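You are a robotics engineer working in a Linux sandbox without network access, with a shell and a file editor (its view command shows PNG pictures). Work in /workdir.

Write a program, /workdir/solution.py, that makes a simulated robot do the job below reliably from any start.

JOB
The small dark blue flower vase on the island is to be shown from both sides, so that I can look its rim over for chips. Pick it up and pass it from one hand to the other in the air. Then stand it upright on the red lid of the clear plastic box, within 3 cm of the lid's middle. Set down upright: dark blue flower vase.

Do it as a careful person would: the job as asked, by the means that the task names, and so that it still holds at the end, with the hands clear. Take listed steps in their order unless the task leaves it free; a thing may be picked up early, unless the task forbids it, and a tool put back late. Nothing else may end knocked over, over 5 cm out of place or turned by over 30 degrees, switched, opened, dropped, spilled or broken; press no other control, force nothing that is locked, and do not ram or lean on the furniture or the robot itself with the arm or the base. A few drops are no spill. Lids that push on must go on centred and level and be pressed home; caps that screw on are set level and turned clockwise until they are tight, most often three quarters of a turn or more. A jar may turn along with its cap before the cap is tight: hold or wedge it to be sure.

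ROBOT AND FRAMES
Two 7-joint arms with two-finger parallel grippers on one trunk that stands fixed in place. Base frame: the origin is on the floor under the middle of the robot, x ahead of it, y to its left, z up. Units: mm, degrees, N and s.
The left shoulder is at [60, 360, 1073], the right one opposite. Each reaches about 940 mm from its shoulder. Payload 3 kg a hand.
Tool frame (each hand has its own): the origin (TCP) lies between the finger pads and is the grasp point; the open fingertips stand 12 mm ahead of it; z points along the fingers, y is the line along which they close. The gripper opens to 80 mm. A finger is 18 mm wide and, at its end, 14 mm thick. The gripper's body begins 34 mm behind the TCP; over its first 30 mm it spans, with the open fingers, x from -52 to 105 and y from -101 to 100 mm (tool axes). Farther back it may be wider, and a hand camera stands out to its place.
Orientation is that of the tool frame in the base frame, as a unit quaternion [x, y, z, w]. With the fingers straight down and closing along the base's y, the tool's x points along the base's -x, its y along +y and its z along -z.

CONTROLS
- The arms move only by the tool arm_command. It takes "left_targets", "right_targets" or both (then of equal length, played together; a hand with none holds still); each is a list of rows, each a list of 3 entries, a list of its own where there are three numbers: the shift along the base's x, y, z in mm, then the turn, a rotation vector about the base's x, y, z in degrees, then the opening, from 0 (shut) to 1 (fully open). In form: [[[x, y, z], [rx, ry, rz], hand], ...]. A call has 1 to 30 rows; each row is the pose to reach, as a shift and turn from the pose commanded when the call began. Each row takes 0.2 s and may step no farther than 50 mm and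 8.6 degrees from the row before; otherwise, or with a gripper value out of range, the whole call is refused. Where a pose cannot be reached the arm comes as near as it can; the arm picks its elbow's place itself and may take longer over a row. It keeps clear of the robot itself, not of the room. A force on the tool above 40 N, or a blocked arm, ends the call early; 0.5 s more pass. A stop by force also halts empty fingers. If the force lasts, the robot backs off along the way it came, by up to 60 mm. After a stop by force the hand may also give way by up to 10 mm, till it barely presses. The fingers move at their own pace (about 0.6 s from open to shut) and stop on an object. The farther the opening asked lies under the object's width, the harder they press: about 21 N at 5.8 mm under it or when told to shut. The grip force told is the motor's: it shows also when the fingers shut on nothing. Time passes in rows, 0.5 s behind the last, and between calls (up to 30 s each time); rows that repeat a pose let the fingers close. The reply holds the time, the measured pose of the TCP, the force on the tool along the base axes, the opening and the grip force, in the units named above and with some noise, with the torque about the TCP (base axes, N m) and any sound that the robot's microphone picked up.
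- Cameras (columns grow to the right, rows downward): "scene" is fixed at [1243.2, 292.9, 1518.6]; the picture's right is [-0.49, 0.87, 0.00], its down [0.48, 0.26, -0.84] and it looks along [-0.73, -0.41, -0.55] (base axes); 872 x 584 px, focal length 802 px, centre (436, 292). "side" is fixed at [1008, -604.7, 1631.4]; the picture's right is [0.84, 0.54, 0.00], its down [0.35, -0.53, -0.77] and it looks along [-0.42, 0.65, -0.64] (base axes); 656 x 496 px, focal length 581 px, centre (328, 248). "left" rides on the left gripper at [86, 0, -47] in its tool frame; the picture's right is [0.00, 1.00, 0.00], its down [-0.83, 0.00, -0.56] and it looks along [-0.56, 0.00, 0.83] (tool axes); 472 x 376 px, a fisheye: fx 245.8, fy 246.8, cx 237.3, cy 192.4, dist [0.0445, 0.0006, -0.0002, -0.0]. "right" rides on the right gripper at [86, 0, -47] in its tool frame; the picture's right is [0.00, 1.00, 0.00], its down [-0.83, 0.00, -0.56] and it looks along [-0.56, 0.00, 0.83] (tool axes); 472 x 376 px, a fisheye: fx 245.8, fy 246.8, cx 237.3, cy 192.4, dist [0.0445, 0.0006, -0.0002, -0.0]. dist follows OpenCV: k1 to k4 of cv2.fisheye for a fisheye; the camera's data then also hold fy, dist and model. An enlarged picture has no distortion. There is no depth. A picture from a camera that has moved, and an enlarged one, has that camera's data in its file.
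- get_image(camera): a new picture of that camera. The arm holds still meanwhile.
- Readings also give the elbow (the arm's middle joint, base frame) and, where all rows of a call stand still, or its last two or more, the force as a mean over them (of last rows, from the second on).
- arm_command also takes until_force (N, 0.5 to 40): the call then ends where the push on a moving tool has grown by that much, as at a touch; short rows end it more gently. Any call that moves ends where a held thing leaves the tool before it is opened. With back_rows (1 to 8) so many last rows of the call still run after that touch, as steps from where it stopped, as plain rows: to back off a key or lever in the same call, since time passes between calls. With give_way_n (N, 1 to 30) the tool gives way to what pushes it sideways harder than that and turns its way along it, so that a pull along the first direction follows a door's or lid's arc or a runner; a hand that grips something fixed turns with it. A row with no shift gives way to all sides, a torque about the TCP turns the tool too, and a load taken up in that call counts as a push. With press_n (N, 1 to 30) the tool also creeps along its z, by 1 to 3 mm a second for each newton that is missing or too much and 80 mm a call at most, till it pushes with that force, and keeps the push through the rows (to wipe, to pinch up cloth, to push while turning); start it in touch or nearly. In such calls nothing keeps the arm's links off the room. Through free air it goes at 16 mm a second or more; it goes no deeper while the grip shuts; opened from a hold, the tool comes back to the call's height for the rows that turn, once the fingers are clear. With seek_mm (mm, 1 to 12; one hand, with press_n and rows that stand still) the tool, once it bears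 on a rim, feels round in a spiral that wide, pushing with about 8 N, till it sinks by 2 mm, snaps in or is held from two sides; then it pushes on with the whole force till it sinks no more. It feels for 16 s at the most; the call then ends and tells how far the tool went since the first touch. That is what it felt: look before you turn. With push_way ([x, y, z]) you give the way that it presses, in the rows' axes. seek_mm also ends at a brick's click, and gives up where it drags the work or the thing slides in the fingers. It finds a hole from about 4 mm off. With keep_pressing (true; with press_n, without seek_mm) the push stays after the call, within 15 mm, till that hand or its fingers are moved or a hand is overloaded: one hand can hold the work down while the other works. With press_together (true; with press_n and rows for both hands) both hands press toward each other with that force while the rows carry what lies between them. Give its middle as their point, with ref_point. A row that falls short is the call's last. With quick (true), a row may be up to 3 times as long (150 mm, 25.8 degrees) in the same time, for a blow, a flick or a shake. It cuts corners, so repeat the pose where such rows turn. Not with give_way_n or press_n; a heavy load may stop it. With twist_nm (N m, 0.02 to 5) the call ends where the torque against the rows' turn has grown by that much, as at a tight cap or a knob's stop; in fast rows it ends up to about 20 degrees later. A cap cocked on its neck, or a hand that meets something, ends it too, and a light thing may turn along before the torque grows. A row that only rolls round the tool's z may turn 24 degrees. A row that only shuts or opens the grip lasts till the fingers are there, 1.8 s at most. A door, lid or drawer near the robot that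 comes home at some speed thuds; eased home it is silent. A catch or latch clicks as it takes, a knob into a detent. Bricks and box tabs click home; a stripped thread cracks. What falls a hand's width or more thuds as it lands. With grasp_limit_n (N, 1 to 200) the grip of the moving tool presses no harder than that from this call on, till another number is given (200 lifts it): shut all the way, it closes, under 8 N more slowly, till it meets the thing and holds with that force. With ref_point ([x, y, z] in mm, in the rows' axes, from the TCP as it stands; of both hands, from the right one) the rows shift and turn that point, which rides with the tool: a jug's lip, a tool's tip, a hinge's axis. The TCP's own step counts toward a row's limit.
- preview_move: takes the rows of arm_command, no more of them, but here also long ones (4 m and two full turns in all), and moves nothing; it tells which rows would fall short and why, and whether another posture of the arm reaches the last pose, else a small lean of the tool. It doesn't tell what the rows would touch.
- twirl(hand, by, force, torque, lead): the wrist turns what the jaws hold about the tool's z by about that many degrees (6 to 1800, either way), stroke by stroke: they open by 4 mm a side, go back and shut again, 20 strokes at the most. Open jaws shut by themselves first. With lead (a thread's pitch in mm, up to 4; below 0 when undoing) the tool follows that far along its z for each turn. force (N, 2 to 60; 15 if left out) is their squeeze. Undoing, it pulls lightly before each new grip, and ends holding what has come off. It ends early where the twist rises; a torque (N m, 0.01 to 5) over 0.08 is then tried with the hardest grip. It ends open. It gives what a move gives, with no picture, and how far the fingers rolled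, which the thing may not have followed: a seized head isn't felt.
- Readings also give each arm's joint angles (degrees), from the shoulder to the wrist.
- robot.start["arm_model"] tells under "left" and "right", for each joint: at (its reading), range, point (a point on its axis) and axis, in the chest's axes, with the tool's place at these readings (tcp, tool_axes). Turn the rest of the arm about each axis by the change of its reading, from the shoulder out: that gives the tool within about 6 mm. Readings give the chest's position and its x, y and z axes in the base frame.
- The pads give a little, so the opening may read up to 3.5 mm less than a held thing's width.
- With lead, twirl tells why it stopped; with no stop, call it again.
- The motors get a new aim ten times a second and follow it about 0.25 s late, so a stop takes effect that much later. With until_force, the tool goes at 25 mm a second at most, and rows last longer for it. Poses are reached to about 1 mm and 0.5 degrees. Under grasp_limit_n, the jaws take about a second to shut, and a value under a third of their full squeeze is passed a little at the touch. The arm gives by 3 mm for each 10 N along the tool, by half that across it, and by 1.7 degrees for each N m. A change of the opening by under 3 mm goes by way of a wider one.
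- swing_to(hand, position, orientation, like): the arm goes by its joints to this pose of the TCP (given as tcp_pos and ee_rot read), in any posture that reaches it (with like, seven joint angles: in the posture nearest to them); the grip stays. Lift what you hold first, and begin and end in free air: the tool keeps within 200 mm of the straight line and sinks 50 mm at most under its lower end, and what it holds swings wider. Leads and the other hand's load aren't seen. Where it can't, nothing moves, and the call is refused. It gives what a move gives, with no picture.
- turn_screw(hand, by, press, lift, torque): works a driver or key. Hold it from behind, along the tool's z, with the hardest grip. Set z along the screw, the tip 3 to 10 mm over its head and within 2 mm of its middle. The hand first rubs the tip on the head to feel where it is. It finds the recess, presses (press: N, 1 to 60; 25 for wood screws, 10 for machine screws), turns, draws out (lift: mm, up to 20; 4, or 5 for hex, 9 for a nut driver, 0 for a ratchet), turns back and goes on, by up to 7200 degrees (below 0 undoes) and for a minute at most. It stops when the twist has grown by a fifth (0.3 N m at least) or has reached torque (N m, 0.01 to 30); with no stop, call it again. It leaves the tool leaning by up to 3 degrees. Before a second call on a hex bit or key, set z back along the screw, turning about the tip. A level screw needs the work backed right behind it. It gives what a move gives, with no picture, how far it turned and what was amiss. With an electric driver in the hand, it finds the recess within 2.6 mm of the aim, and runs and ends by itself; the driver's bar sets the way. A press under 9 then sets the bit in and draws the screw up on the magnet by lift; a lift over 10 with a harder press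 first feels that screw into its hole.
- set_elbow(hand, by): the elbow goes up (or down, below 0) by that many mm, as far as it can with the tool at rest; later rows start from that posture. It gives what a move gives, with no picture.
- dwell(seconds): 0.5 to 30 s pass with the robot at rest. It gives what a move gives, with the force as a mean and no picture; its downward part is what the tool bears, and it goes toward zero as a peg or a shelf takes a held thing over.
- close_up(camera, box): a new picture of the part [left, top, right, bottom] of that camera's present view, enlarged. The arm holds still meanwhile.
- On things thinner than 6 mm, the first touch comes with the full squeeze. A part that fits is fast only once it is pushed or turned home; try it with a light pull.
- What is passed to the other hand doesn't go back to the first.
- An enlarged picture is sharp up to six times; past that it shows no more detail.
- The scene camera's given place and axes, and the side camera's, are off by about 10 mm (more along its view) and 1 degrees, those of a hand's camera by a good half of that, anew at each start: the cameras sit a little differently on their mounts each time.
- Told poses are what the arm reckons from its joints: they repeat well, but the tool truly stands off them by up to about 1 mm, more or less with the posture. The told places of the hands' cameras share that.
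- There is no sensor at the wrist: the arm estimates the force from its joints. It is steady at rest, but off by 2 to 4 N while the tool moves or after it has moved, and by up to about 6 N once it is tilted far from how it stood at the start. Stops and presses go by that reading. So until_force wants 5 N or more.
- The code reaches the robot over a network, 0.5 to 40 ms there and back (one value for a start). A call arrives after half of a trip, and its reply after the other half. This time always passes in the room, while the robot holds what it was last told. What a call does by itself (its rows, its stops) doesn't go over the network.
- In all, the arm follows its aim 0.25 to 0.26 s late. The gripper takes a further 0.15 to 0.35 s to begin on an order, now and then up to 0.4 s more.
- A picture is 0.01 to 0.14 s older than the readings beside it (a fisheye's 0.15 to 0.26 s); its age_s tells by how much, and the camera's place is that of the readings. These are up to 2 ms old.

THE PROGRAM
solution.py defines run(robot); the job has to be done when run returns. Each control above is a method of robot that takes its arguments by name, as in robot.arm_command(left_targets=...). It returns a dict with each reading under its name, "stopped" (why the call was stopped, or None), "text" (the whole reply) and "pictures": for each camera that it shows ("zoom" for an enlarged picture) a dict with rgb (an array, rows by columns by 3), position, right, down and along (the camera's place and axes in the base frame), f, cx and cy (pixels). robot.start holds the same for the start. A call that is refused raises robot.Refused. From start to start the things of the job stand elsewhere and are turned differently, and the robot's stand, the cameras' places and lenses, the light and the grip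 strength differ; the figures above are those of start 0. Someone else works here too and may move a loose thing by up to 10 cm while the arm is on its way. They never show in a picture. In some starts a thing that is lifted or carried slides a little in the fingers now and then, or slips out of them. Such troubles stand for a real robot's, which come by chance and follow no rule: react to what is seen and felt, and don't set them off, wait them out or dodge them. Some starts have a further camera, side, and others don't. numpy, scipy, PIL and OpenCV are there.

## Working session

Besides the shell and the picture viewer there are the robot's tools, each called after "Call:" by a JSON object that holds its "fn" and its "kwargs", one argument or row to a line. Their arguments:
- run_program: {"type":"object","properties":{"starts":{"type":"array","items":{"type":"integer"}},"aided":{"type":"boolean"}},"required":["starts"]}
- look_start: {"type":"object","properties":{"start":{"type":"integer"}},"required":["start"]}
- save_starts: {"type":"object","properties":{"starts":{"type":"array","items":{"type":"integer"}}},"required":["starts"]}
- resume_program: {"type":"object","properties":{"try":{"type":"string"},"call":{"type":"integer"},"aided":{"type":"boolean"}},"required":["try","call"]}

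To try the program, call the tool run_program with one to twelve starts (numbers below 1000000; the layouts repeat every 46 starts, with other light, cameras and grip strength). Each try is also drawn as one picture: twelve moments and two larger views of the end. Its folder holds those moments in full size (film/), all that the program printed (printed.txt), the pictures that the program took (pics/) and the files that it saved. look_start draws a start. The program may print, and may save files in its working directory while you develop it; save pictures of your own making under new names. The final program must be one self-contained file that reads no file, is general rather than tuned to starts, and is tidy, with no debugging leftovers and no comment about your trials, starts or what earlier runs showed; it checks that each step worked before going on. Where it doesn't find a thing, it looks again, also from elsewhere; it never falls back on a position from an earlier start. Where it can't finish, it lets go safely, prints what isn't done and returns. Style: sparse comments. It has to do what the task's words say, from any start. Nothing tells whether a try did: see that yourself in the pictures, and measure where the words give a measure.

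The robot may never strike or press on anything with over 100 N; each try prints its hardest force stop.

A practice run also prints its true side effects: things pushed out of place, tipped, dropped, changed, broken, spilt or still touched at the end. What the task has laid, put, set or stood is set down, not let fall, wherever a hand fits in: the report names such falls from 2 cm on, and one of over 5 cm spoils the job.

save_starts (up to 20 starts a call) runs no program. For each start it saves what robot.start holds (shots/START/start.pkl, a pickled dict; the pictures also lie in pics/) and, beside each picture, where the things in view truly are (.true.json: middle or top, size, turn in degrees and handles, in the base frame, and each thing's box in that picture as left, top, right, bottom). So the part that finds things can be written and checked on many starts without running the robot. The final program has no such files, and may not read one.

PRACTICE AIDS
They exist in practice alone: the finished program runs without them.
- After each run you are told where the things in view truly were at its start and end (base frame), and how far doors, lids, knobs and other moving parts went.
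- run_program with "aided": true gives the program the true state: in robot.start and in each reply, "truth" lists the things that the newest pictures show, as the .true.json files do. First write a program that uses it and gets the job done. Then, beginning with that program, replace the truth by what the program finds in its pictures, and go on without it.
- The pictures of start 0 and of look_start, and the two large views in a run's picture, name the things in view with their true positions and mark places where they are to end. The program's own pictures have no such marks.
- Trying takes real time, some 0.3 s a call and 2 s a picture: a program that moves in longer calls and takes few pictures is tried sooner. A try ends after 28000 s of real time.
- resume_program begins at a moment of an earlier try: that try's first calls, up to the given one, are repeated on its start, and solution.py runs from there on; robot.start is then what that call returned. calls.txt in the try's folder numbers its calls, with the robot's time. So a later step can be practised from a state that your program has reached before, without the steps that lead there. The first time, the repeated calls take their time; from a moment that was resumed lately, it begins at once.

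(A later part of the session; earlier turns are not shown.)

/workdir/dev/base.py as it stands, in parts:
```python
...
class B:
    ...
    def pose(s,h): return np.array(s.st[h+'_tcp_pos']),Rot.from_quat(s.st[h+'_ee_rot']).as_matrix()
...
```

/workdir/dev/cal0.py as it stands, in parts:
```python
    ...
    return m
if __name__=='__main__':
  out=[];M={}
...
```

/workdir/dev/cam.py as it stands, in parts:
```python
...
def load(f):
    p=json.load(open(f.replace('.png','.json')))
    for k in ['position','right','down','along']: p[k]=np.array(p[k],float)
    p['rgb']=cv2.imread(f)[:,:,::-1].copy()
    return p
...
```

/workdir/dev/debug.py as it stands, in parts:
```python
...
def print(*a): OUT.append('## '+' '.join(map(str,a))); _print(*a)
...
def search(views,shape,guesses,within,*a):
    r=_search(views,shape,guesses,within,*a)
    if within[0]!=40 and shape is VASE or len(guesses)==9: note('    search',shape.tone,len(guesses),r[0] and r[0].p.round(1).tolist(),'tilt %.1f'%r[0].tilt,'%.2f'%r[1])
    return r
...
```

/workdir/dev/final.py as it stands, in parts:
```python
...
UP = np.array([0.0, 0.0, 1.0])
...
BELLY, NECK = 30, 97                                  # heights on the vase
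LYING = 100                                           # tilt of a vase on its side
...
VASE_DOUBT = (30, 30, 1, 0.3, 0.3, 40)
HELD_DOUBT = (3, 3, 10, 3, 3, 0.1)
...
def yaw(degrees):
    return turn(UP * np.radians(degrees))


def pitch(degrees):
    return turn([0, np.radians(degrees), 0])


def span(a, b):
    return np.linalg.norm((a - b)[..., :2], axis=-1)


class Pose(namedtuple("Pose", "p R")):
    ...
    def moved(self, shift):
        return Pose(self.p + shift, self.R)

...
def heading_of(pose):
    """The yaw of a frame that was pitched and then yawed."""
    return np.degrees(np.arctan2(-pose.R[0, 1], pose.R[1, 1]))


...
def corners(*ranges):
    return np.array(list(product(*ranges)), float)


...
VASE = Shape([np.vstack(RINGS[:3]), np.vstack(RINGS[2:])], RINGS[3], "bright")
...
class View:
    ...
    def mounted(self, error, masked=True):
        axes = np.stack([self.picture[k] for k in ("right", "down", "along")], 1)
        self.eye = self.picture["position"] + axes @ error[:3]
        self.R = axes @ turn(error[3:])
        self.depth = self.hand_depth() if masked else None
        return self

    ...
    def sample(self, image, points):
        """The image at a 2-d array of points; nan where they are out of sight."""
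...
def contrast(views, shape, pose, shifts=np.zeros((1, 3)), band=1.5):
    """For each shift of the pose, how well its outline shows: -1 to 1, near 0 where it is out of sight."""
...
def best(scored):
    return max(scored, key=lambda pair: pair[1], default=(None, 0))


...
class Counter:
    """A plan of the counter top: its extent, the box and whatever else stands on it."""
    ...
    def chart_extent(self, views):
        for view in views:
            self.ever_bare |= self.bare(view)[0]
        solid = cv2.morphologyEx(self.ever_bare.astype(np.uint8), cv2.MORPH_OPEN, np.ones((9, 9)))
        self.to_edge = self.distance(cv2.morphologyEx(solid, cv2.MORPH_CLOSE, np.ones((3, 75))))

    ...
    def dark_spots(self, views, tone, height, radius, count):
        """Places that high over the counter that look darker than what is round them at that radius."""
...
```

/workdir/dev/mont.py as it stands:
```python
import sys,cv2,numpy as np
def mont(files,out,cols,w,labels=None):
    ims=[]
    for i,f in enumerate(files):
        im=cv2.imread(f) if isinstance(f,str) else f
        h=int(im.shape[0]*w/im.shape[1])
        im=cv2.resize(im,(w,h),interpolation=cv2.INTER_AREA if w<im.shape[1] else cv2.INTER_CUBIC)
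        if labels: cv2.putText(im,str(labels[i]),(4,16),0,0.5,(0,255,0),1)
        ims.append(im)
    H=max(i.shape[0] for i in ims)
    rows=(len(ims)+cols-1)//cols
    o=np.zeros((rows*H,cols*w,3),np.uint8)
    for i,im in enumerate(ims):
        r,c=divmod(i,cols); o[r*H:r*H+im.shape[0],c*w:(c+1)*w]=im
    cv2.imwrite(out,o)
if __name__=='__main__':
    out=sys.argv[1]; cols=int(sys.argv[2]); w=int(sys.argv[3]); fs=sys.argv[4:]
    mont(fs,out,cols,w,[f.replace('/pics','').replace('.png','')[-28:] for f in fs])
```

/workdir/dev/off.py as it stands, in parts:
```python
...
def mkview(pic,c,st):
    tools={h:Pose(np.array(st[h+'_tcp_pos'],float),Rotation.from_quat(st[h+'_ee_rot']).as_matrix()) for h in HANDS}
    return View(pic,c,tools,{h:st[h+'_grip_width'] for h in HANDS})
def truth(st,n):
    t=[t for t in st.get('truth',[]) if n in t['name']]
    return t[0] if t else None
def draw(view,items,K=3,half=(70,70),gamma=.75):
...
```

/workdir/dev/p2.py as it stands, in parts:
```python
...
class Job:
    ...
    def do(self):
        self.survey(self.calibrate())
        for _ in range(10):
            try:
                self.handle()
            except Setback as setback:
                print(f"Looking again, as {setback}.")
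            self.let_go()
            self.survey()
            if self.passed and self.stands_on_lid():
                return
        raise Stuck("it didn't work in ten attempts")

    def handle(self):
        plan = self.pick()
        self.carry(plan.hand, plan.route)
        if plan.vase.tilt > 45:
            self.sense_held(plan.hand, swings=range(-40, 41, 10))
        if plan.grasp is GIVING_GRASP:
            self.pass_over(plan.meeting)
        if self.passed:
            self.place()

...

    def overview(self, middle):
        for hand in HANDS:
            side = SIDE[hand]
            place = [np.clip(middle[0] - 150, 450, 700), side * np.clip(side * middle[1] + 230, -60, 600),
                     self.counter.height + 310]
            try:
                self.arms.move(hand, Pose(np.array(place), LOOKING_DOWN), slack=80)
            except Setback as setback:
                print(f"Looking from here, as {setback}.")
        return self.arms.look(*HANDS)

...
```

```bash
cd /workdir; grep -h DROP runs/013_start19/out.txt runs/013_start2/out.txt; cat dev/off.py dev/ov.py dev/t1.py; python3 - <<'E'
import pickle,numpy as np
from PIL import Image
ims=[]
for s in [2,15,16,18,20,22]:
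    log=pickle.load(open(f'runs/013_start{s}/log.pkl','rb'))['log']
    ims.append(np.hstack([l[2]['rgb'] for l in log[-2:]]))
Image.fromarray(np.vstack([np.hstack(ims[i:i+2]) for i in (0,2,4)])).save('dev/m1.png')
E
```

```text
## DROP right 4 height 90
## DROP right 2 height 44
import sys,pickle,glob,time; sys.path.insert(0,'dev')
from p1 import *
from mont import mont
def mkview(pic,c,st):
    tools={h:Pose(np.array(st[h+'_tcp_pos'],float),Rotation.from_quat(st[h+'_ee_rot']).as_matrix()) for h in HANDS}
    return View(pic,c,tools,{h:st[h+'_grip_width'] for h in HANDS})
def truth(st,n):
    t=[t for t in st.get('truth',[]) if n in t['name']]
    return t[0] if t else None
def draw(view,items,K=3,half=(70,70),gamma=.75):
    im=cv2.resize(view.picture['rgb'][:,:,::-1],None,fx=K,fy=K,interpolation=cv2.INTER_CUBIC)
    im=(255*(im/255.)**gamma).astype(np.uint8); c=None
    for shape,pose in items:
        X,N=outline(view.eye,shape,pose,2.5); u=(view.project(X)+.5)*K-.5; hid=np.isnan(view.sample(view.tones['bright'],X[None])[0])
        for q,h in zip(u,hid): cv2.circle(im,(int(round(q[0])),int(round(q[1]))),1,(255,255,0) if h else (0,255,0),-1)
        if c is None: c=u.mean(0)
    if half is None: return im
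    return cv2.getRectSubPix(im,(2*half[0]*K,2*half[1]*K),tuple(map(float,np.clip(c,0,[472*K,376*K]))))
# overlay true vase on logged pictures:  ov.py run tagfilter
from off import *
D=pickle.load(open(sys.argv[1]+'/log.pkl','rb')); out=[]; lab=[]
for t,c,p,st in D['log']:
    if len(sys.argv)>2 and t not in sys.argv[2].split(','): continue
    v=mkview(p,c,st).mounted(D['mount'][c]); tv=truth(st,'vase')
    items=[(VASE,Pose(np.array(tv['centre'])-[0,0,27.5],np.eye(3)))] if tv and tv['tilt']<10 else []
    out.append(draw(v,items,K=2,half=None)); lab.append('%s %s t%.0f'%(t,c,st['t']))
mont(out,'dev/m1.png',3 if len(out)<10 else 5,640 if len(out)<10 else 400,lab)
from off import *
out=[]
for f in sorted(glob.glob('runs/009_*/log.pkl')):
    log=pickle.load(open(f,'rb')); V=[]; Z=[]; P=[]
    for h in HANDS:
        vs=[mkview(p,c,st) for t,c,p,st in log if c==h and t in('start','shift')]
        tn,z,pts=parallax(vs,900.); m=mount_error(vs,tn)
        for v in vs: v.mounted(m)
        Z.append(z+vs[0].eye[2]-vs[0].picture['position'][2]); V+=vs; P.append(pts)
    z0=np.mean(Z); st=log[0][3]; P=np.vstack(P); P[:,2]=z0
    t0=time.time(); C=Counter(z0,P); C.chart_extent(V); C.lid,sl=C.find_lid(V); t1=time.time(); v,sv=C.find_vase(V); t2=time.time(); C.chart_things(V,v)
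    print(f,'z0 %.1f'%z0,'%.1f %.1f s'%(t1-t0,t2-t1),(v.p-truth(st,'vase')['centre']+[0,0,28]).round(),round(v.tilt),round(sv,2),(C.lid.p-truth(st,'lid')['centre']-[0,0,9]).round(),round(sl,2))
    im=np.dstack([C.ever_bare*120,np.minimum(C.to_edge,20)*6,(C.to_thing==0)*255]).astype(np.uint8)
    for k,q in enumerate(C.dark_spots(V,'bright',30,45,5)): cv2.putText(im,str(k),tuple(int(x) for x in C.cells(q)[::-1]),0,.4,(255,255,255))
    print('    seed err',(C.dark_spots(V,'bright',30,45,5)[0]-v.p).round(),(C.dark_spots(V,'pale',60,105,5)[0]-C.lid.p).round())
    out.append(im)
mont(out,'dev/m1.png',4,450)
```

View /workdir/dev/m1.png

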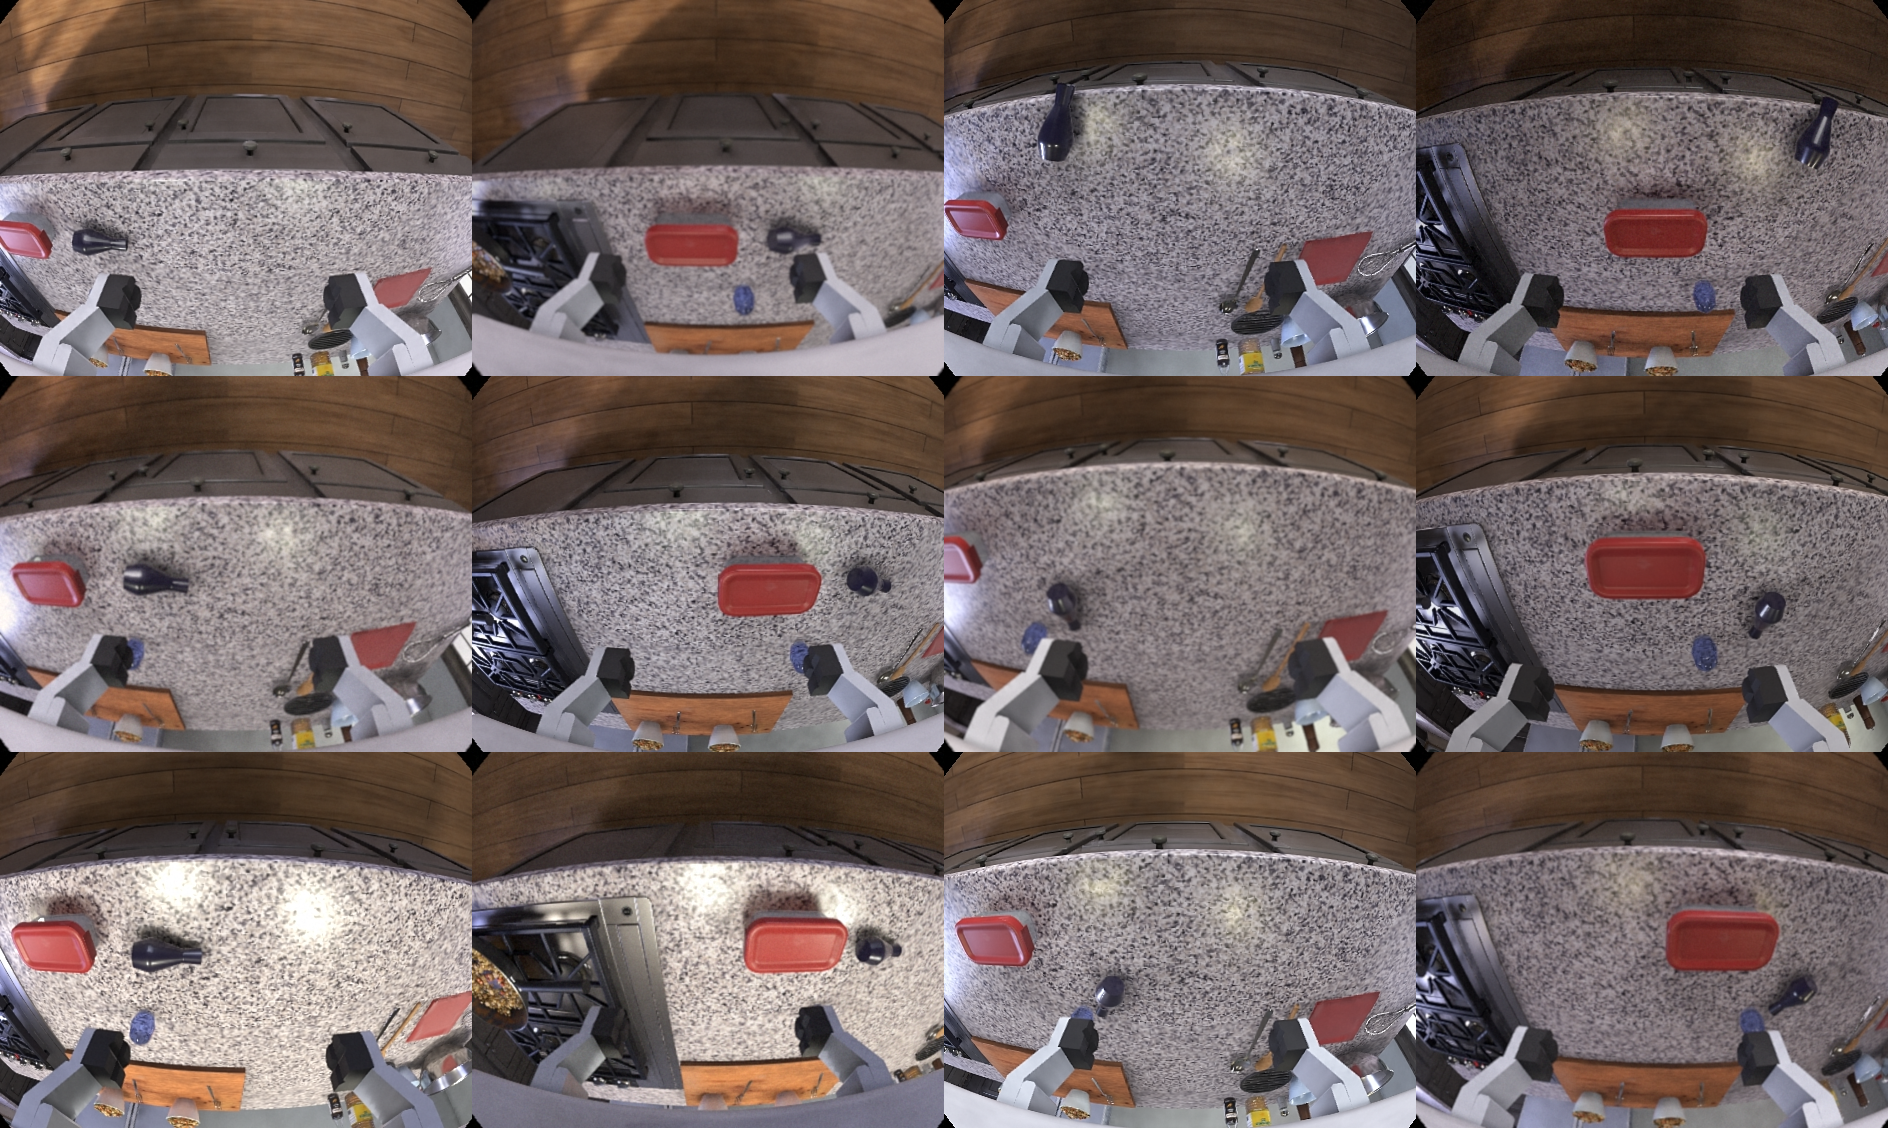

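```bash
cd /workdir; cat > dev/t6.py <<'E'
# offline survey test on logged runs
from off import *
def surveys(run):
    D=pickle.load(open(run+'/log.pkl','rb')); groups=[]
    cal=[l for l in D['log'] if l[0]=='calibrate']; ov=[l for l in D['log'] if l[0]=='overview']
    groups=[cal]+[ov[i:i+2] for i in range(0,len(ov),2)]
    C=Counter(D['z0'],D['bare'])
    for g in groups:
        V=[mkview(p,c,st).mounted(D['mount'][c]) for t,c,p,st in g]
        C.chart_extent(V); tl=[truth(l[3],'lid') for l in g if truth(l[3],'lid')]
        if tl: C.lid=Pose(np.array([*tl[0]['centre'][:2],D['z0']+68]),yaw(90))
        tv=[truth(l[3],'vase') for l in g if truth(l[3],'vase')]
        yield C,V,(tv[-1] if tv else None)
def blue(views,pose):
    out=[]
    pts=pose(np.array([[0,0,z] for z in range(-20,50,4)],float))
    pts=np.vstack([pts+d for d in corners((-6,6),(-6,6),(-6,6))])
    for v in views:
        c=v.sample(np.log(v.rgb+4),pts[None])[0]; ref=np.nanmedian(v.sample(np.log(v.rgb+4),C.bare_points[None])[0],0)
        if np.isfinite(c[:,0]).sum()>20 :
            c=c-ref; out.append((round(float(np.nanmedian(c[:,2]-c[:,:2].mean(1))),2),round(float(np.nanmedian(c.mean(1))),2)))
    return out
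if __name__=='__main__':
  for run in sys.argv[1:]:
    for k,(C,V,tv) in enumerate(surveys(run)):
        if tv is None or tv['tilt']<45 and k: continue
        print(run,k,tv['centre'],tv['tilt'])
        turns = [np.eye(3)] + [yaw(a) @ pitch(LYING) for a in range(0, 360, 20)]
        for spot in C.dark_spots(V,'bright',BELLY,45,7):
            p,s=search(V,VASE,[Pose(spot,R) for R in turns],(40,40,0),VASE_DOUBT)
            print('    ',spot.round(),p(27.5*UP).round(),'tilt %.0f hd %.0f s %.2f'%(p.tilt,heading_of(p),s),blue(V,p),'<<<' if span(p(27.5*UP),np.array(tv['centre']))<25 else '')
E
python3 dev/t6.py runs/013_start{2,15,16,18} > /tmp/a.txt & python3 dev/t6.py runs/013_start{20,22,23} > /tmp/b.txt; wait; cat /tmp/a.txt /tmp/b.txt; python3 -c "
import pickle;print([t for t in pickle.load(open('runs/013_start18/log.pkl','rb'))['log'][-1][3]['truth'] if 'vase' in t['name']])"
```

```text
runs/013_start2 0 [860.0, -10.0, 972.0] 0
     [840.  -8. 941.] [852. -10. 969.] tilt 0 hd 0 s 0.78 [(0.14, -0.57), (0.13, -0.47), (0.2, -0.67)] <<<
     [960. -48. 941.] [922. -31. 936.] tilt 100 hd 145 s 0.34 [(0.12, -0.58), (0.17, -0.92)] 
     [1208.  472.  941.] [1227.  468.  936.] tilt 100 hd 21 s 0.34 [(-0.05, -0.54), (-0.06, -0.51), (-0.08, -0.51)] 
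     [ 752. -272.  941.] [ 751. -242.  936.] tilt 100 hd 84 s 0.22 [(-0.03, -0.36), (0.02, -0.23), (-0.03, -0.38), (-0.03, -0.42)] 
     [ 744. -200.  941.] [ 757. -234.  936.] tilt 100 hd -61 s 0.22 [(-0.04, -0.45), (-0.01, -0.41), (-0.02, -0.37), (-0.02, -0.39)] 
     [1232. -120.  941.] [1263. -122.  936.] tilt 100 hd -101 s 0.41 [(-0.56, -0.33), (-0.54, -0.33)] 
     [ 752. -560.  941.] [ 763. -551.  936.] tilt 100 hd 77 s 0.43 [(0.24, -0.88), (0.08, -0.83), (0.03, -0.95)] 
runs/013_start2 1 [841.0, -49.0, 939.0] 100
     [824. -72. 941.] [837. -49. 936.] tilt 100 hd 81 s 0.46 [(0.25, -1.05), (0.23, -1.03)] <<<
     [832.  -8. 941.] [841. -63. 936.] tilt 100 hd -57 s 0.26 [(0.23, -1.03), (0.13, -0.71)] <<<
     [ 760. -240.  941.] [ 760. -255.  936.] tilt 100 hd -60 s 0.16 [(-0.01, -0.25), (-0.03, -0.36)] 
     [1208.  424.  941.] [1236.  464.  936.] tilt 100 hd 60 s 0.35 [(-0.07, -0.21)] 
     [1216.  -88.  941.] [1213. -134.  936.] tilt 100 hd -41 s 0.35 [(0.0, -0.02), (-0.17, -0.7)] 
     [680. 504. 941.] [647. 522. 936.] tilt 100 hd 103 s 0.24 [(-0.12, -0.74)] 
     [1224.   88.  941.] [1224.   24.  936.] tilt 100 hd -59 s 0.26 [(-0.02, -0.08)] 
runs/013_start2 2 [841.0, -49.0, 939.0] 100
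     [816. -80. 941.] [840. -48. 936.] tilt 100 hd 80 s 0.51 [(0.24, -1.02), (0.29, -1.06)] <<<
     [832. -40. 941.] [840. -48. 936.] tilt 100 hd 80 s 0.51 [(0.24, -1.02), (0.29, -1.05)] <<<
     [ 760. -592.  941.] [ 767. -554.  936.] tilt 100 hd 78 s 0.38 [(0.24, -0.84), (-0.02, -0.68)] 
     [672. 400. 941.] [653. 413. 936.] tilt 100 hd -79 s 0.34 [(-0.08, -0.59)] 
     [ 752. -248.  941.] [ 756. -247.  936.] tilt 100 hd 84 s 0.20 [(-0.05, -0.38), (-0.03, -0.33)] 
     [ 768. -320.  941.] [ 755. -251.  936.] tilt 100 hd 83 s 0.22 [(-0.04, -0.37), (-0.03, -0.34)] 
     [1200. -240.  941.] [1195. -254.  936.] tilt 100 hd -41 s 0.29 [(0.01, -0.02)] 
runs/013_start2 3 [841.0, -49.0, 939.0] 100
     [816. -32. 941.] [838. -50. 936.] tilt 100 hd 80 s 0.55 [(0.16, -0.9), (0.17, -0.69)] <<<
     [816. -80. 941.] [838. -50. 936.] tilt 100 hd 80 s 0.55 [(0.16, -0.89), (0.18, -0.69)] <<<
     [ 984. -488.  941.] [ 924. -550.  936.] tilt 100 hd -139 s 0.40 [(0.11, -1.6)] 
     [ 752. -304.  941.] [ 751. -237.  936.] tilt 100 hd 81 s 0.13 [(0.13, 0.08), (-0.05, -0.38)] 
     [ 752. -192.  941.] [ 760. -224.  936.] tilt 100 hd -61 s 0.18 [(0.09, -0.23), (-0.02, -0.39)] 
     [1176.  472.  941.] [1233.  473.  936.] tilt 100 hd 20 s 0.31 [(-0.05, -0.59)] 
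     [ 824. -432.  941.] [ 807. -465.  936.] tilt 100 hd 1 s 0.17 [(0.07, -0.47)] 
runs/013_start15 0 [905.0, 100.0, 972.0] 0
     [1032.   56.  946.] [991.  85. 941.] tilt 100 hd 160 s 0.26 [(0.2, -0.96), (0.03, -0.05), (0.01, 0.03), (0.01, 0.02)] 
     [888.  96. 946.] [903.  99. 973.] tilt 0 hd 1 s 0.83 [(0.18, -0.62), (0.22, -0.8), (0.27, -0.72), (0.28, -0.58)] <<<
     [1232.  568.  946.] [1290.  568.  941.] tilt 100 hd 52 s 0.65 [(0.01, -1.28), (0.0, -1.23), (0.11, -0.86), (0.14, -0.84)] 
     [ 792. -128.  946.] [ 808. -169.  941.] tilt 100 hd -60 s 0.21 [(0.02, -0.4), (0.05, -0.2), (-0.02, -0.32), (-0.02, -0.33)] 
     [1168. -160.  946.] [1170. -203.  941.] tilt 100 hd -57 s 0.41 [(0.03, -0.11), (0.03, -0.1)] 
     [1168. -360.  946.] [1165. -296.  941.] tilt 100 hd 55 s 0.36 [(0.05, -0.08), (0.05, -0.08)] 
     [ 952. -520.  946.] [ 960. -557.  941.] tilt 100 hd -64 s 0.27 [(0.29, -0.85), (0.01, -1.04), (-0.01, -0.98)] 
runs/013_start15 1 [686.0, 116.0, 937.0] 103
     [712. 104. 946.] [683. 114. 941.] tilt 100 hd 163 s 0.47 [(0.34, -1.27), (0.24, -0.79)] <<<
     [1136. -504.  946.] [1183. -488.  941.] tilt 100 hd 79 s 0.45 [(0.23, -1.0)] 
     [ 776. -640.  946.] [ 755. -647.  941.] tilt 100 hd -54 s 0.56 [(0.23, -1.53)] 
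     [ 776. -600.  946.] [ 754. -646.  941.] tilt 100 hd -55 s 0.58 [(0.23, -1.58)] 
     [ 640. -560.  946.] [ 616. -520.  941.] tilt 100 hd 78 s 0.32 [(-0.6, -1.36)] 
     [ 704. -592.  946.] [ 755. -646.  941.] tilt 100 hd -55 s 0.57 [(0.23, -1.58)] 
     [ 824. -600.  946.] [ 870. -631.  941.] tilt 100 hd 1 s 0.65 [(0.22, -1.52)] 
runs/013_start16 0 [860.0, 177.0, 972.0] 0
     [848. 176. 947.] [856. 176. 974.] tilt 0 hd -2 s 0.82 [(0.21, -0.86), (0.2, -0.77), (0.22, -0.73), (0.23, -0.76)] <<<
     [976. 120. 947.] [992. 114. 942.] tilt 100 hd 158 s 0.26 [(0.02, -0.19), (-0.01, -0.0)] 
     [1232.  424.  947.] [1257.  403.  942.] tilt 100 hd 117 s 0.26 [(0.0, -0.05), (-0.0, -0.05)] 
     [752. -32. 947.] [763. -84. 942.] tilt 100 hd -60 s 0.21 [(0.06, -0.24), (0.12, -0.01), (-0.05, -0.34), (-0.03, -0.34)] 
     [1216. -152.  947.] [1262. -181.  942.] tilt 100 hd -101 s 0.37 [(-0.56, -0.33), (-0.55, -0.33)] 
     [1200. -496.  947.] [1222. -501.  942.] tilt 100 hd 81 s 0.42 [(0.23, -0.98), (0.25, -0.85), (0.1, -0.62)] 
     [944. 264. 947.] [906. 226. 942.] tilt 100 hd -119 s 0.24 [(0.0, -0.01), (0.0, -0.01), (0.14, -0.57), (0.25, -0.8)] 
runs/013_start16 1 [836.0, 156.0, 939.0] 100
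     [ 752. -648.  947.] [ 775. -661.  942.] tilt 100 hd 59 s 0.45 [(0.21, -1.31)] 
     [808. 136. 947.] [831. 155. 942.] tilt 100 hd 72 s 0.67 [(0.24, -1.16), (0.35, -1.24)] <<<
     [ 800. -608.  947.] [ 822. -603.  942.] tilt 100 hd -37 s 0.50 [(0.21, -0.17)] 
     [ 880. -616.  947.] [ 921. -631.  942.] tilt 100 hd 1 s 0.65 [(0.26, -1.34)] 
     [1192.  408.  947.] [1190.  425.  942.] tilt 100 hd -19 s 0.28 [(-0.01, -0.5), (-0.03, -0.41)] 
     [1056. -504.  947.] [1117. -480.  942.] tilt 100 hd -15 s 0.23 [(0.27, -0.28)] 
     [752. -56. 947.] [769. -87. 942.] tilt 100 hd -80 s 0.14 [(0.02, -0.3), (-0.01, -0.39)] 
runs/013_start18 0 [810.0, 34.0, 972.0] 0
     [800.  32. 945.] [808.  33. 972.] tilt 0 hd -0 s 0.80 [(0.11, -0.61), (0.1, -0.55), (0.18, -0.53), (0.18, -0.42)] <<<
     [1152. -312.  945.] [1148. -318.  940.] tilt 100 hd -42 s 0.38 [(0.02, -0.16), (0.02, -0.15)] 
     [888.   8. 945.] [838.  21. 940.] tilt 100 hd -178 s 0.22 [(0.21, -0.92), (0.09, -0.62), (0.01, -0.07), (0.01, -0.03)] 
     [1168. -360.  945.] [1152. -307.  940.] tilt 100 hd 41 s 0.35 [(0.01, -0.17), (0.02, -0.16)] 
     [1200.  672.  945.] [1268.  709.  940.] tilt 100 hd -14 s 0.52 [(-0.01, -0.68), (0.02, -0.57)] 
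     [1160. -168.  945.] [1159. -161.  940.] tilt 100 hd 44 s 0.36 [(0.02, -0.02), (-0.0, -0.18), (0.0, -0.16)] 
     [920. 144. 945.] [865.  84. 940.] tilt 100 hd -121 s 0.20 [(0.0, -0.01), (0.0, -0.03), (0.13, -0.49), (0.27, -0.68)] 
runs/013_start18 2 [911.0, 17.0, 939.0] 100
     [ 720. -632.  945.] [ 771. -607.  940.] tilt 100 hd -39 s 0.45 [(0.19, -0.61)] 
     [1016. -496.  945.] [1069. -530.  940.] tilt 100 hd -18 s 0.28 [(0.06, -0.87)] 
     [864.  40. 945.] [908.  15. 940.] tilt 100 hd -2 s 0.53 [(0.09, -0.78), (0.19, -0.7)] <<<
     [ 840. -608.  945.] [ 872. -634.  940.] tilt 100 hd 1 s 0.62 [(0.24, -1.26)] 
     [944.   8. 945.] [925.  39. 940.] tilt 100 hd 178 s 0.23 [(0.03, -0.64), (0.01, -0.18)] 
     [1168. -160.  945.] [1167. -203.  940.] tilt 100 hd -58 s 0.31 [(0.02, -0.11)] 
     [1184. -296.  945.] [1213. -353.  940.] tilt 100 hd -100 s 0.29 [(-0.54, -0.4)] 
runs/013_start20 0 [810.0, -22.0, 972.0] 0
     [ 904. -112.  946.] [870. -58. 941.] tilt 100 hd 136 s 0.31 [(0.17, -1.19), (0.11, -1.07), (-0.01, 0.01)] 
     [792. -24. 946.] [808. -23. 973.] tilt 0 hd -2 s 0.88 [(0.26, -1.15), (0.3, -1.16), (0.32, -1.19), (0.33, -1.2)] <<<
     [ 712. -232.  946.] [ 728. -250.  941.] tilt 100 hd -60 s 0.30 [(0.1, -0.56), (0.13, -0.54), (0.09, -0.46), (0.08, -0.44)] 
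     [1152.  408.  946.] [1190.  429.  941.] tilt 100 hd 21 s 0.51 [(-0.02, -0.78), (-0.02, -0.85)] 
     [1072. -512.  946.] [1078. -526.  974.] tilt 0 hd 0 s 0.27 [(0.17, -1.11), (0.21, -0.98), (0.13, -0.69), (0.11, -0.67)] 
     [ 864. -504.  946.] [ 872. -518.  941.] tilt 100 hd -0 s 0.22 [(0.01, -0.68)] 
     [ 720. -328.  946.] [ 712. -284.  941.] tilt 100 hd 100 s 0.30 [(0.14, -0.25), (0.05, -0.62), (0.05, -0.59)] 
runs/013_start20 1 [807.0, -62.0, 939.0] 100
     [ 784. -112.  946.] [789. -61. 941.] tilt 100 hd 65 s 0.56 [(0.17, -1.22), (0.06, -0.93)] <<<
     [ 720. -256.  946.] [ 722. -295.  941.] tilt 100 hd -76 s 0.31 [(-0.02, -0.48), (-0.08, -0.78)] 
     [784. -32. 946.] [789. -49. 941.] tilt 100 hd 62 s 0.35 [(0.14, -1.22), (0.04, -0.77)] <<<
     [1152. -464.  946.] [1205. -405.  941.] tilt 100 hd 73 s 0.25 [(-0.48, -0.63)] 
     [1184. -512.  946.] [1217. -453.  941.] tilt 100 hd 90 s 0.34 [(-0.47, -0.3)] 
     [1224.  432.  946.] [1259.  476.  941.] tilt 100 hd 77 s 0.49 [(-0.0, -0.84)] 
     [1040. -168.  946.] [1015. -167.  941.] tilt 100 hd 161 s 0.27 [(0.44, -0.52)] 
runs/013_start22 0 [760.0, 118.0, 972.0] 0
     [744. 112. 946.] [758. 116. 973.] tilt 0 hd -1 s 0.76 [(0.19, -0.58), (0.14, -0.26), (0.32, -0.93), (0.28, -0.8)] <<<
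     [1232.  520.  946.] [1260.  510.  941.] tilt 100 hd 22 s 0.64 [(0.01, -1.2), (0.02, -1.21), (0.11, -0.99), (0.08, -0.91)] 
     [ 800. -656.  946.] [ 819. -681.  941.] tilt 100 hd 2 s 0.65 [(0.22, -1.13), (0.19, -0.82)] 
     [ 912. -656.  946.] [ 886. -657.  941.] tilt 100 hd -145 s 0.56 [(0.15, -1.68), (0.11, -1.65)] 
     [1120. -536.  946.] [1146. -544.  941.] tilt 100 hd 99 s 0.37 [(0.09, -0.77), (0.1, -0.77), (0.08, -0.29)] 
     [ 672. -656.  946.] [ 720. -653.  941.] tilt 100 hd -37 s 0.46 [(0.21, -0.59), (0.08, -0.25)] 
     [1216.  672.  946.] [1254.  702.  941.] tilt 100 hd -20 s 0.51 [(0.01, -0.78)] 
runs/013_start22 1 [883.0, 64.0, 939.0] 100
     [ 672. -680.  946.] [ 667. -706.  941.] tilt 100 hd 42 s 0.49 [(0.16, -1.07)] 
     [1232.  496.  946.] [1278.  511.  941.] tilt 100 hd 3 s 0.56 [(0.04, -1.1), (0.09, -1.1)] 
     [1048. -560.  946.] [1035. -547.  941.] tilt 100 hd -0 s 0.33 [(0.24, -0.62)] 
     [896.  24. 946.] [888.  49. 941.] tilt 100 hd -19 s 0.38 [(0.16, -0.45), (0.29, -0.97)] <<<
     [840.  96. 946.] [881.  64. 941.] tilt 100 hd -24 s 0.45 [(0.2, -0.89), (0.33, -1.0)] <<<
     [ 792. -656.  946.] [ 819. -682.  941.] tilt 100 hd 2 s 0.64 [(0.2, -1.1)] 
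     [576. 608. 946.] [565. 583. 941.] tilt 100 hd -78 s 0.36 [(-0.36, -0.93)] 
runs/013_start23 0 [760.0, 276.0, 972.0] 0
     [1224.  608.  945.] [1240.  623.  940.] tilt 100 hd 58 s 0.74 [(0.0, -1.33), (0.02, -1.3), (0.05, -1.12)] 
     [744. 272. 945.] [756. 274. 973.] tilt 0 hd 1 s 0.87 [(0.2, -0.79), (0.2, -0.74), (0.28, -1.09), (0.31, -1.1)] <<<
     [1232.  536.  945.] [1269.  551.  940.] tilt 100 hd -34 s 0.72 [(-0.01, -1.21), (-0.0, -1.41)] 
     [648.  32. 945.] [659.  27. 940.] tilt 100 hd 97 s 0.23 [(0.03, -0.42), (0.03, -0.39), (-0.06, -0.56), (-0.06, -0.59)] 
     [824. 352. 945.] [806. 335. 940.] tilt 100 hd -116 s 0.23 [(-0.02, -0.01), (-0.01, -0.02), (0.2, -0.91), (0.22, -1.07)] 
     [856. 256. 945.] [819. 270. 940.] tilt 100 hd 159 s 0.26 [(0.18, -0.85), (0.18, -0.94), (-0.03, -0.04), (-0.02, -0.02)] 
     [1128.  472.  945.] [1131.  480.  940.] tilt 100 hd 23 s 0.35 [(-0.01, -0.65), (-0.02, -0.6), (-0.04, -0.5), (-0.01, -0.5)] 
runs/013_start23 1 [719.0, 273.0, 939.0] 100
     [1008. -456.  945.] [1076. -449.  940.] tilt 100 hd -2 s 0.28 [(0.26, -0.74), (0.11, -0.73)] 
     [1216.  624.  945.] [1261.  631.  940.] tilt 100 hd 4 s 0.57 [(0.01, -1.24), (0.13, -1.05)] 
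     [ 696. -552.  945.] [ 705. -601.  940.] tilt 100 hd -57 s 0.54 [(0.29, -0.92)] 
     [728. 232. 945.] [703. 273. 940.] tilt 100 hd 82 s 0.50 [(0.17, -0.83), (0.16, -0.83)] <<<
     [1232.  536.  945.] [1281.  539.  940.] tilt 100 hd 19 s 0.55 [(-0.01, -1.25)] 
     [1096. -432.  945.] [1127. -441.  940.] tilt 100 hd 83 s 0.44 [(0.22, -0.94)] 
     [696. 312. 945.] [703. 298. 940.] tilt 100 hd 84 s 0.31 [(0.18, -0.91), (0.17, -0.9)] 
[{'name': 'dark blue bud vase', 'centre': [911.0, 17.0, 939.0], 'size': [60.0, 58.0, 115.0], 'yaw': -90.0, 'tilt': 100, 'foot_top_z': [895.0, 983.0]}]
```

```bash
cd /workdir; cat > dev/t7.py <<'E'
from t6 import *
out=[];lab=[]
for run in sys.argv[1:]:
    for k,(C,V,tv) in enumerate(surveys(run)):
        if tv is None or tv['tilt']<45 or k>2: continue
        c=np.array([*tv['centre'][:2],C.height+25.]) 
        turns=[yaw(a) @ pitch(LYING) for a in range(0, 360, 10)]
        G=[Pose(c-R[:,2]*27.5,R) for R in turns]
        p,s=best((g,contrast(V,VASE,g)[0]) for g in G)
        q,t=search(V,VASE,G[::2],(40,40,0),VASE_DOUBT)
        print(run,'true hd',heading_of(p),'s %.2f'%s,'found',(q(27.5*UP)-tv['centre']).round(),round(heading_of(q)),round(t,2))
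        for v in V: out.append(draw(v,[(VASE,q)],K=4,half=(50,50))); lab.append(run[-7:])
mont(out,'dev/m1.png',6,320,lab)
E
python3 dev/t7.py runs/013_start{2,15,16,18,20,22,23}
```

```text
runs/013_start2 true hd 80.0 s 0.45 found [-2. -1. -3.] 80 0.48
runs/013_start2 true hd 80.0 s 0.48 found [-1.  1. -3.] 80 0.5
runs/013_start15 true hd 160.0 s 0.45 found [-2. -1.  3.] 162 0.49
runs/013_start16 true hd 70.0 s 0.51 found [-5. -1.  3.] 72 0.67
runs/013_start18 true hd -0.0 s 0.52 found [-3. -2.  1.] -2 0.54
runs/013_start20 true hd 80.0 s 0.47 found [-18.   2.   2.] 65 0.56
runs/013_start22 true hd -19.999999999999993 s 0.41 found [-2. -1.  2.] -26 0.45
runs/013_start23 true hd 100.0 s 0.41 found [-5. -1.  1.] 101 0.5
```

View /workdir/dev/m1.png

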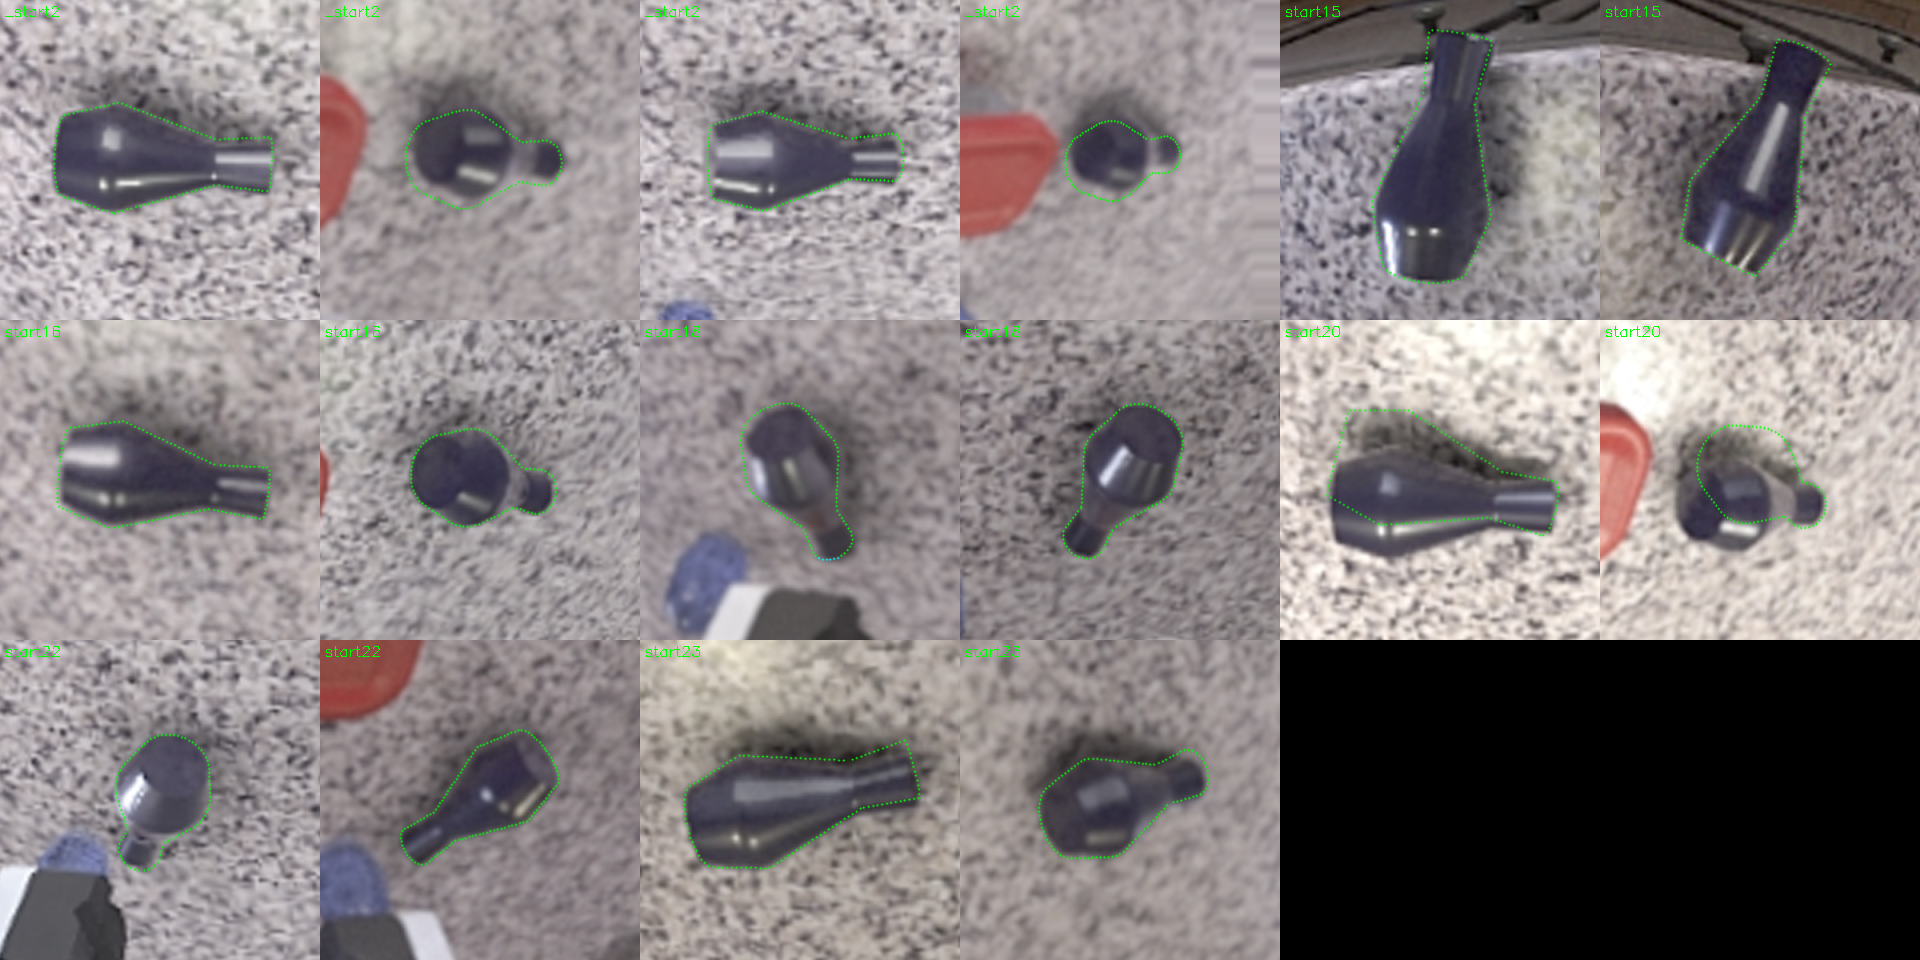

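```bash
cd /workdir; cat > dev/t8.py <<'E'
from t6 import *
import collections
def tone(v,k,blur):
    r,g,b=cv2.split(v.rgb)
    if k is None: return np.log(v.rgb.max(-1)+8)
    c=np.log((r+8)/(b+8))
    if blur: c=cv2.GaussianBlur(c,(0,0),blur)
    return np.log(r+8)+k*np.minimum(c,np.median(c)+0.15)
K=[(None,0),(0,0),(1,0),(2,0),(3,0),(2,.8)]
SH=VASE._replace(tone='x')
res=collections.defaultdict(list)
mode=sys.argv[1]
if mode=='lying':
  for run in sys.argv[2:]:
    for k,(C,V,tv) in enumerate(surveys(run)):
        if tv is None or tv['tilt']<45: continue
        c=np.array([*tv['centre'][:2],C.height+25.]) 
        G=[Pose(c-R[:,2]*27.5,R) for R in [yaw(a) @ pitch(LYING) for a in range(0, 360, 20)]]
        line=run[-8:]
        for kk in K:
            for v in V: v.tones['x']=tone(v,*kk)
            q,t=search(V,SH,G,(40,40,0),VASE_DOUBT)
            line+=' | %4.1f %.2f'%(span(q(27.5*UP),np.array(tv['centre'])),t)
        print(line)
else:
  for run in sys.argv[2:]:
    D=pickle.load(open(run+'/log.pkl','rb'))
    for t,c,p,st in D['log']:
        tv=truth(st,'vase')
        if t not in('track','sense_held') or not tv or tv['tilt']>5: continue
        v=mkview(p,c,st).mounted(D['mount'][c]); g=Pose(np.array(tv['centre'])-[0,0,27.],np.eye(3))
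        for kk in K:
            v.tones['x']=tone(v,*kk)
            if t=='track':
                q,s=search([v],SH,[g.moved([2,-2,0])],(10,10,0),VASE_DOUBT); res[t,kk].append((span(q.p,g.p),s))
            else:
                q,s=search([v],SH,[g.moved([0,0,2])],(0,0,25),HELD_DOUBT); res[t+c,kk].append((abs(q.p[2]-g.p[2]),s))
  for k in sorted(res,key=lambda k:k[0]):
    a=np.array(res[k]); print(k,len(a),'err',np.percentile(a[:,0],[50,90,100]).round(1),'score',np.percentile(a[:,1],[0,10,50]).round(2))
E
python3 dev/t8.py lying runs/013_start{2,15,16,18,20,22,23} > /tmp/a.txt & python3 dev/t8.py up runs/011_* runs/012_* > /tmp/b.txt; wait; cat /tmp/a.txt /tmp/b.txt
```

```text
3_start2 |  2.3 0.48 |  2.2 0.54 |  2.3 0.60 |  2.4 0.65 |  2.4 0.69 |  2.4 0.64
3_start2 |  1.6 0.50 |  1.7 0.58 |  1.9 0.66 |  1.5 0.71 |  1.4 0.75 |  1.6 0.71
3_start2 |  3.3 0.55 |  3.3 0.61 |  3.2 0.69 |  3.3 0.75 |  3.3 0.81 |  3.3 0.75
_start15 |  2.8 0.49 |  2.4 0.64 |  2.3 0.75 |  2.3 0.80 |  2.4 0.83 |  2.3 0.80
_start16 |  4.9 0.67 |  4.8 0.73 |  4.6 0.80 |  4.4 0.85 |  4.2 0.87 |  4.4 0.85
_start18 |  3.1 0.54 |  2.6 0.61 |  2.2 0.69 |  1.8 0.74 |  1.6 0.78 |  1.9 0.74
_start20 | 18.2 0.56 | 18.4 0.59 | 18.5 0.62 | 18.4 0.64 |  3.3 0.67 | 18.3 0.64
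_start22 |  2.3 0.45 |  2.5 0.55 |  3.7 0.67 |  3.7 0.73 |  3.8 0.77 |  3.7 0.73
_start23 |  5.6 0.50 | 16.0 0.52 |  5.7 0.57 |  3.7 0.67 |  3.5 0.74 |  3.7 0.66
('sense_heldleft', (None, 0)) 58 err [2.1 5.  9.9] score [0.29 0.48 0.58]
('sense_heldleft', (0, 0)) 58 err [2.4 4.8 9.8] score [0.31 0.5  0.59]
('sense_heldleft', (1, 0)) 58 err [1.6 4.3 6.5] score [0.35 0.52 0.61]
('sense_heldleft', (2, 0)) 58 err [1.5 3.7 6.5] score [0.4  0.54 0.63]
('sense_heldleft', (3, 0)) 58 err [1.5 3.2 5.8] score [0.4  0.54 0.65]
('sense_heldleft', (2, 0.8)) 58 err [1.5 3.5 6.4] score [0.4  0.53 0.63]
('sense_heldright', (None, 0)) 58 err [2.4 4.  5. ] score [0.49 0.55 0.63]
('sense_heldright', (0, 0)) 58 err [2.3 3.5 4.4] score [0.52 0.6  0.66]
('sense_heldright', (1, 0)) 58 err [1.5 3.  4.1] score [0.56 0.62 0.68]
('sense_heldright', (2, 0)) 58 err [1.2 2.5 3.5] score [0.59 0.63 0.69]
('sense_heldright', (3, 0)) 58 err [1.  2.3 3.5] score [0.55 0.64 0.7 ]
('sense_heldright', (2, 0.8)) 58 err [1.  2.5 3.5] score [0.59 0.63 0.69]
('track', (None, 0)) 114 err [1.8 2.9 4.2] score [0.49 0.59 0.64]
('track', (0, 0)) 114 err [1.8 2.8 4.3] score [0.51 0.61 0.66]
('track', (1, 0)) 114 err [1.9 2.9 3.5] score [0.53 0.63 0.7 ]
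('track', (2, 0)) 114 err [1.9 3.  3.7] score [0.51 0.65 0.72]
('track', (3, 0)) 114 err [1.9 3.  3.5] score [0.5  0.67 0.74]
('track', (2, 0.8)) 114 err [1.9 3.  3.7] score [0.5  0.65 0.72]
```

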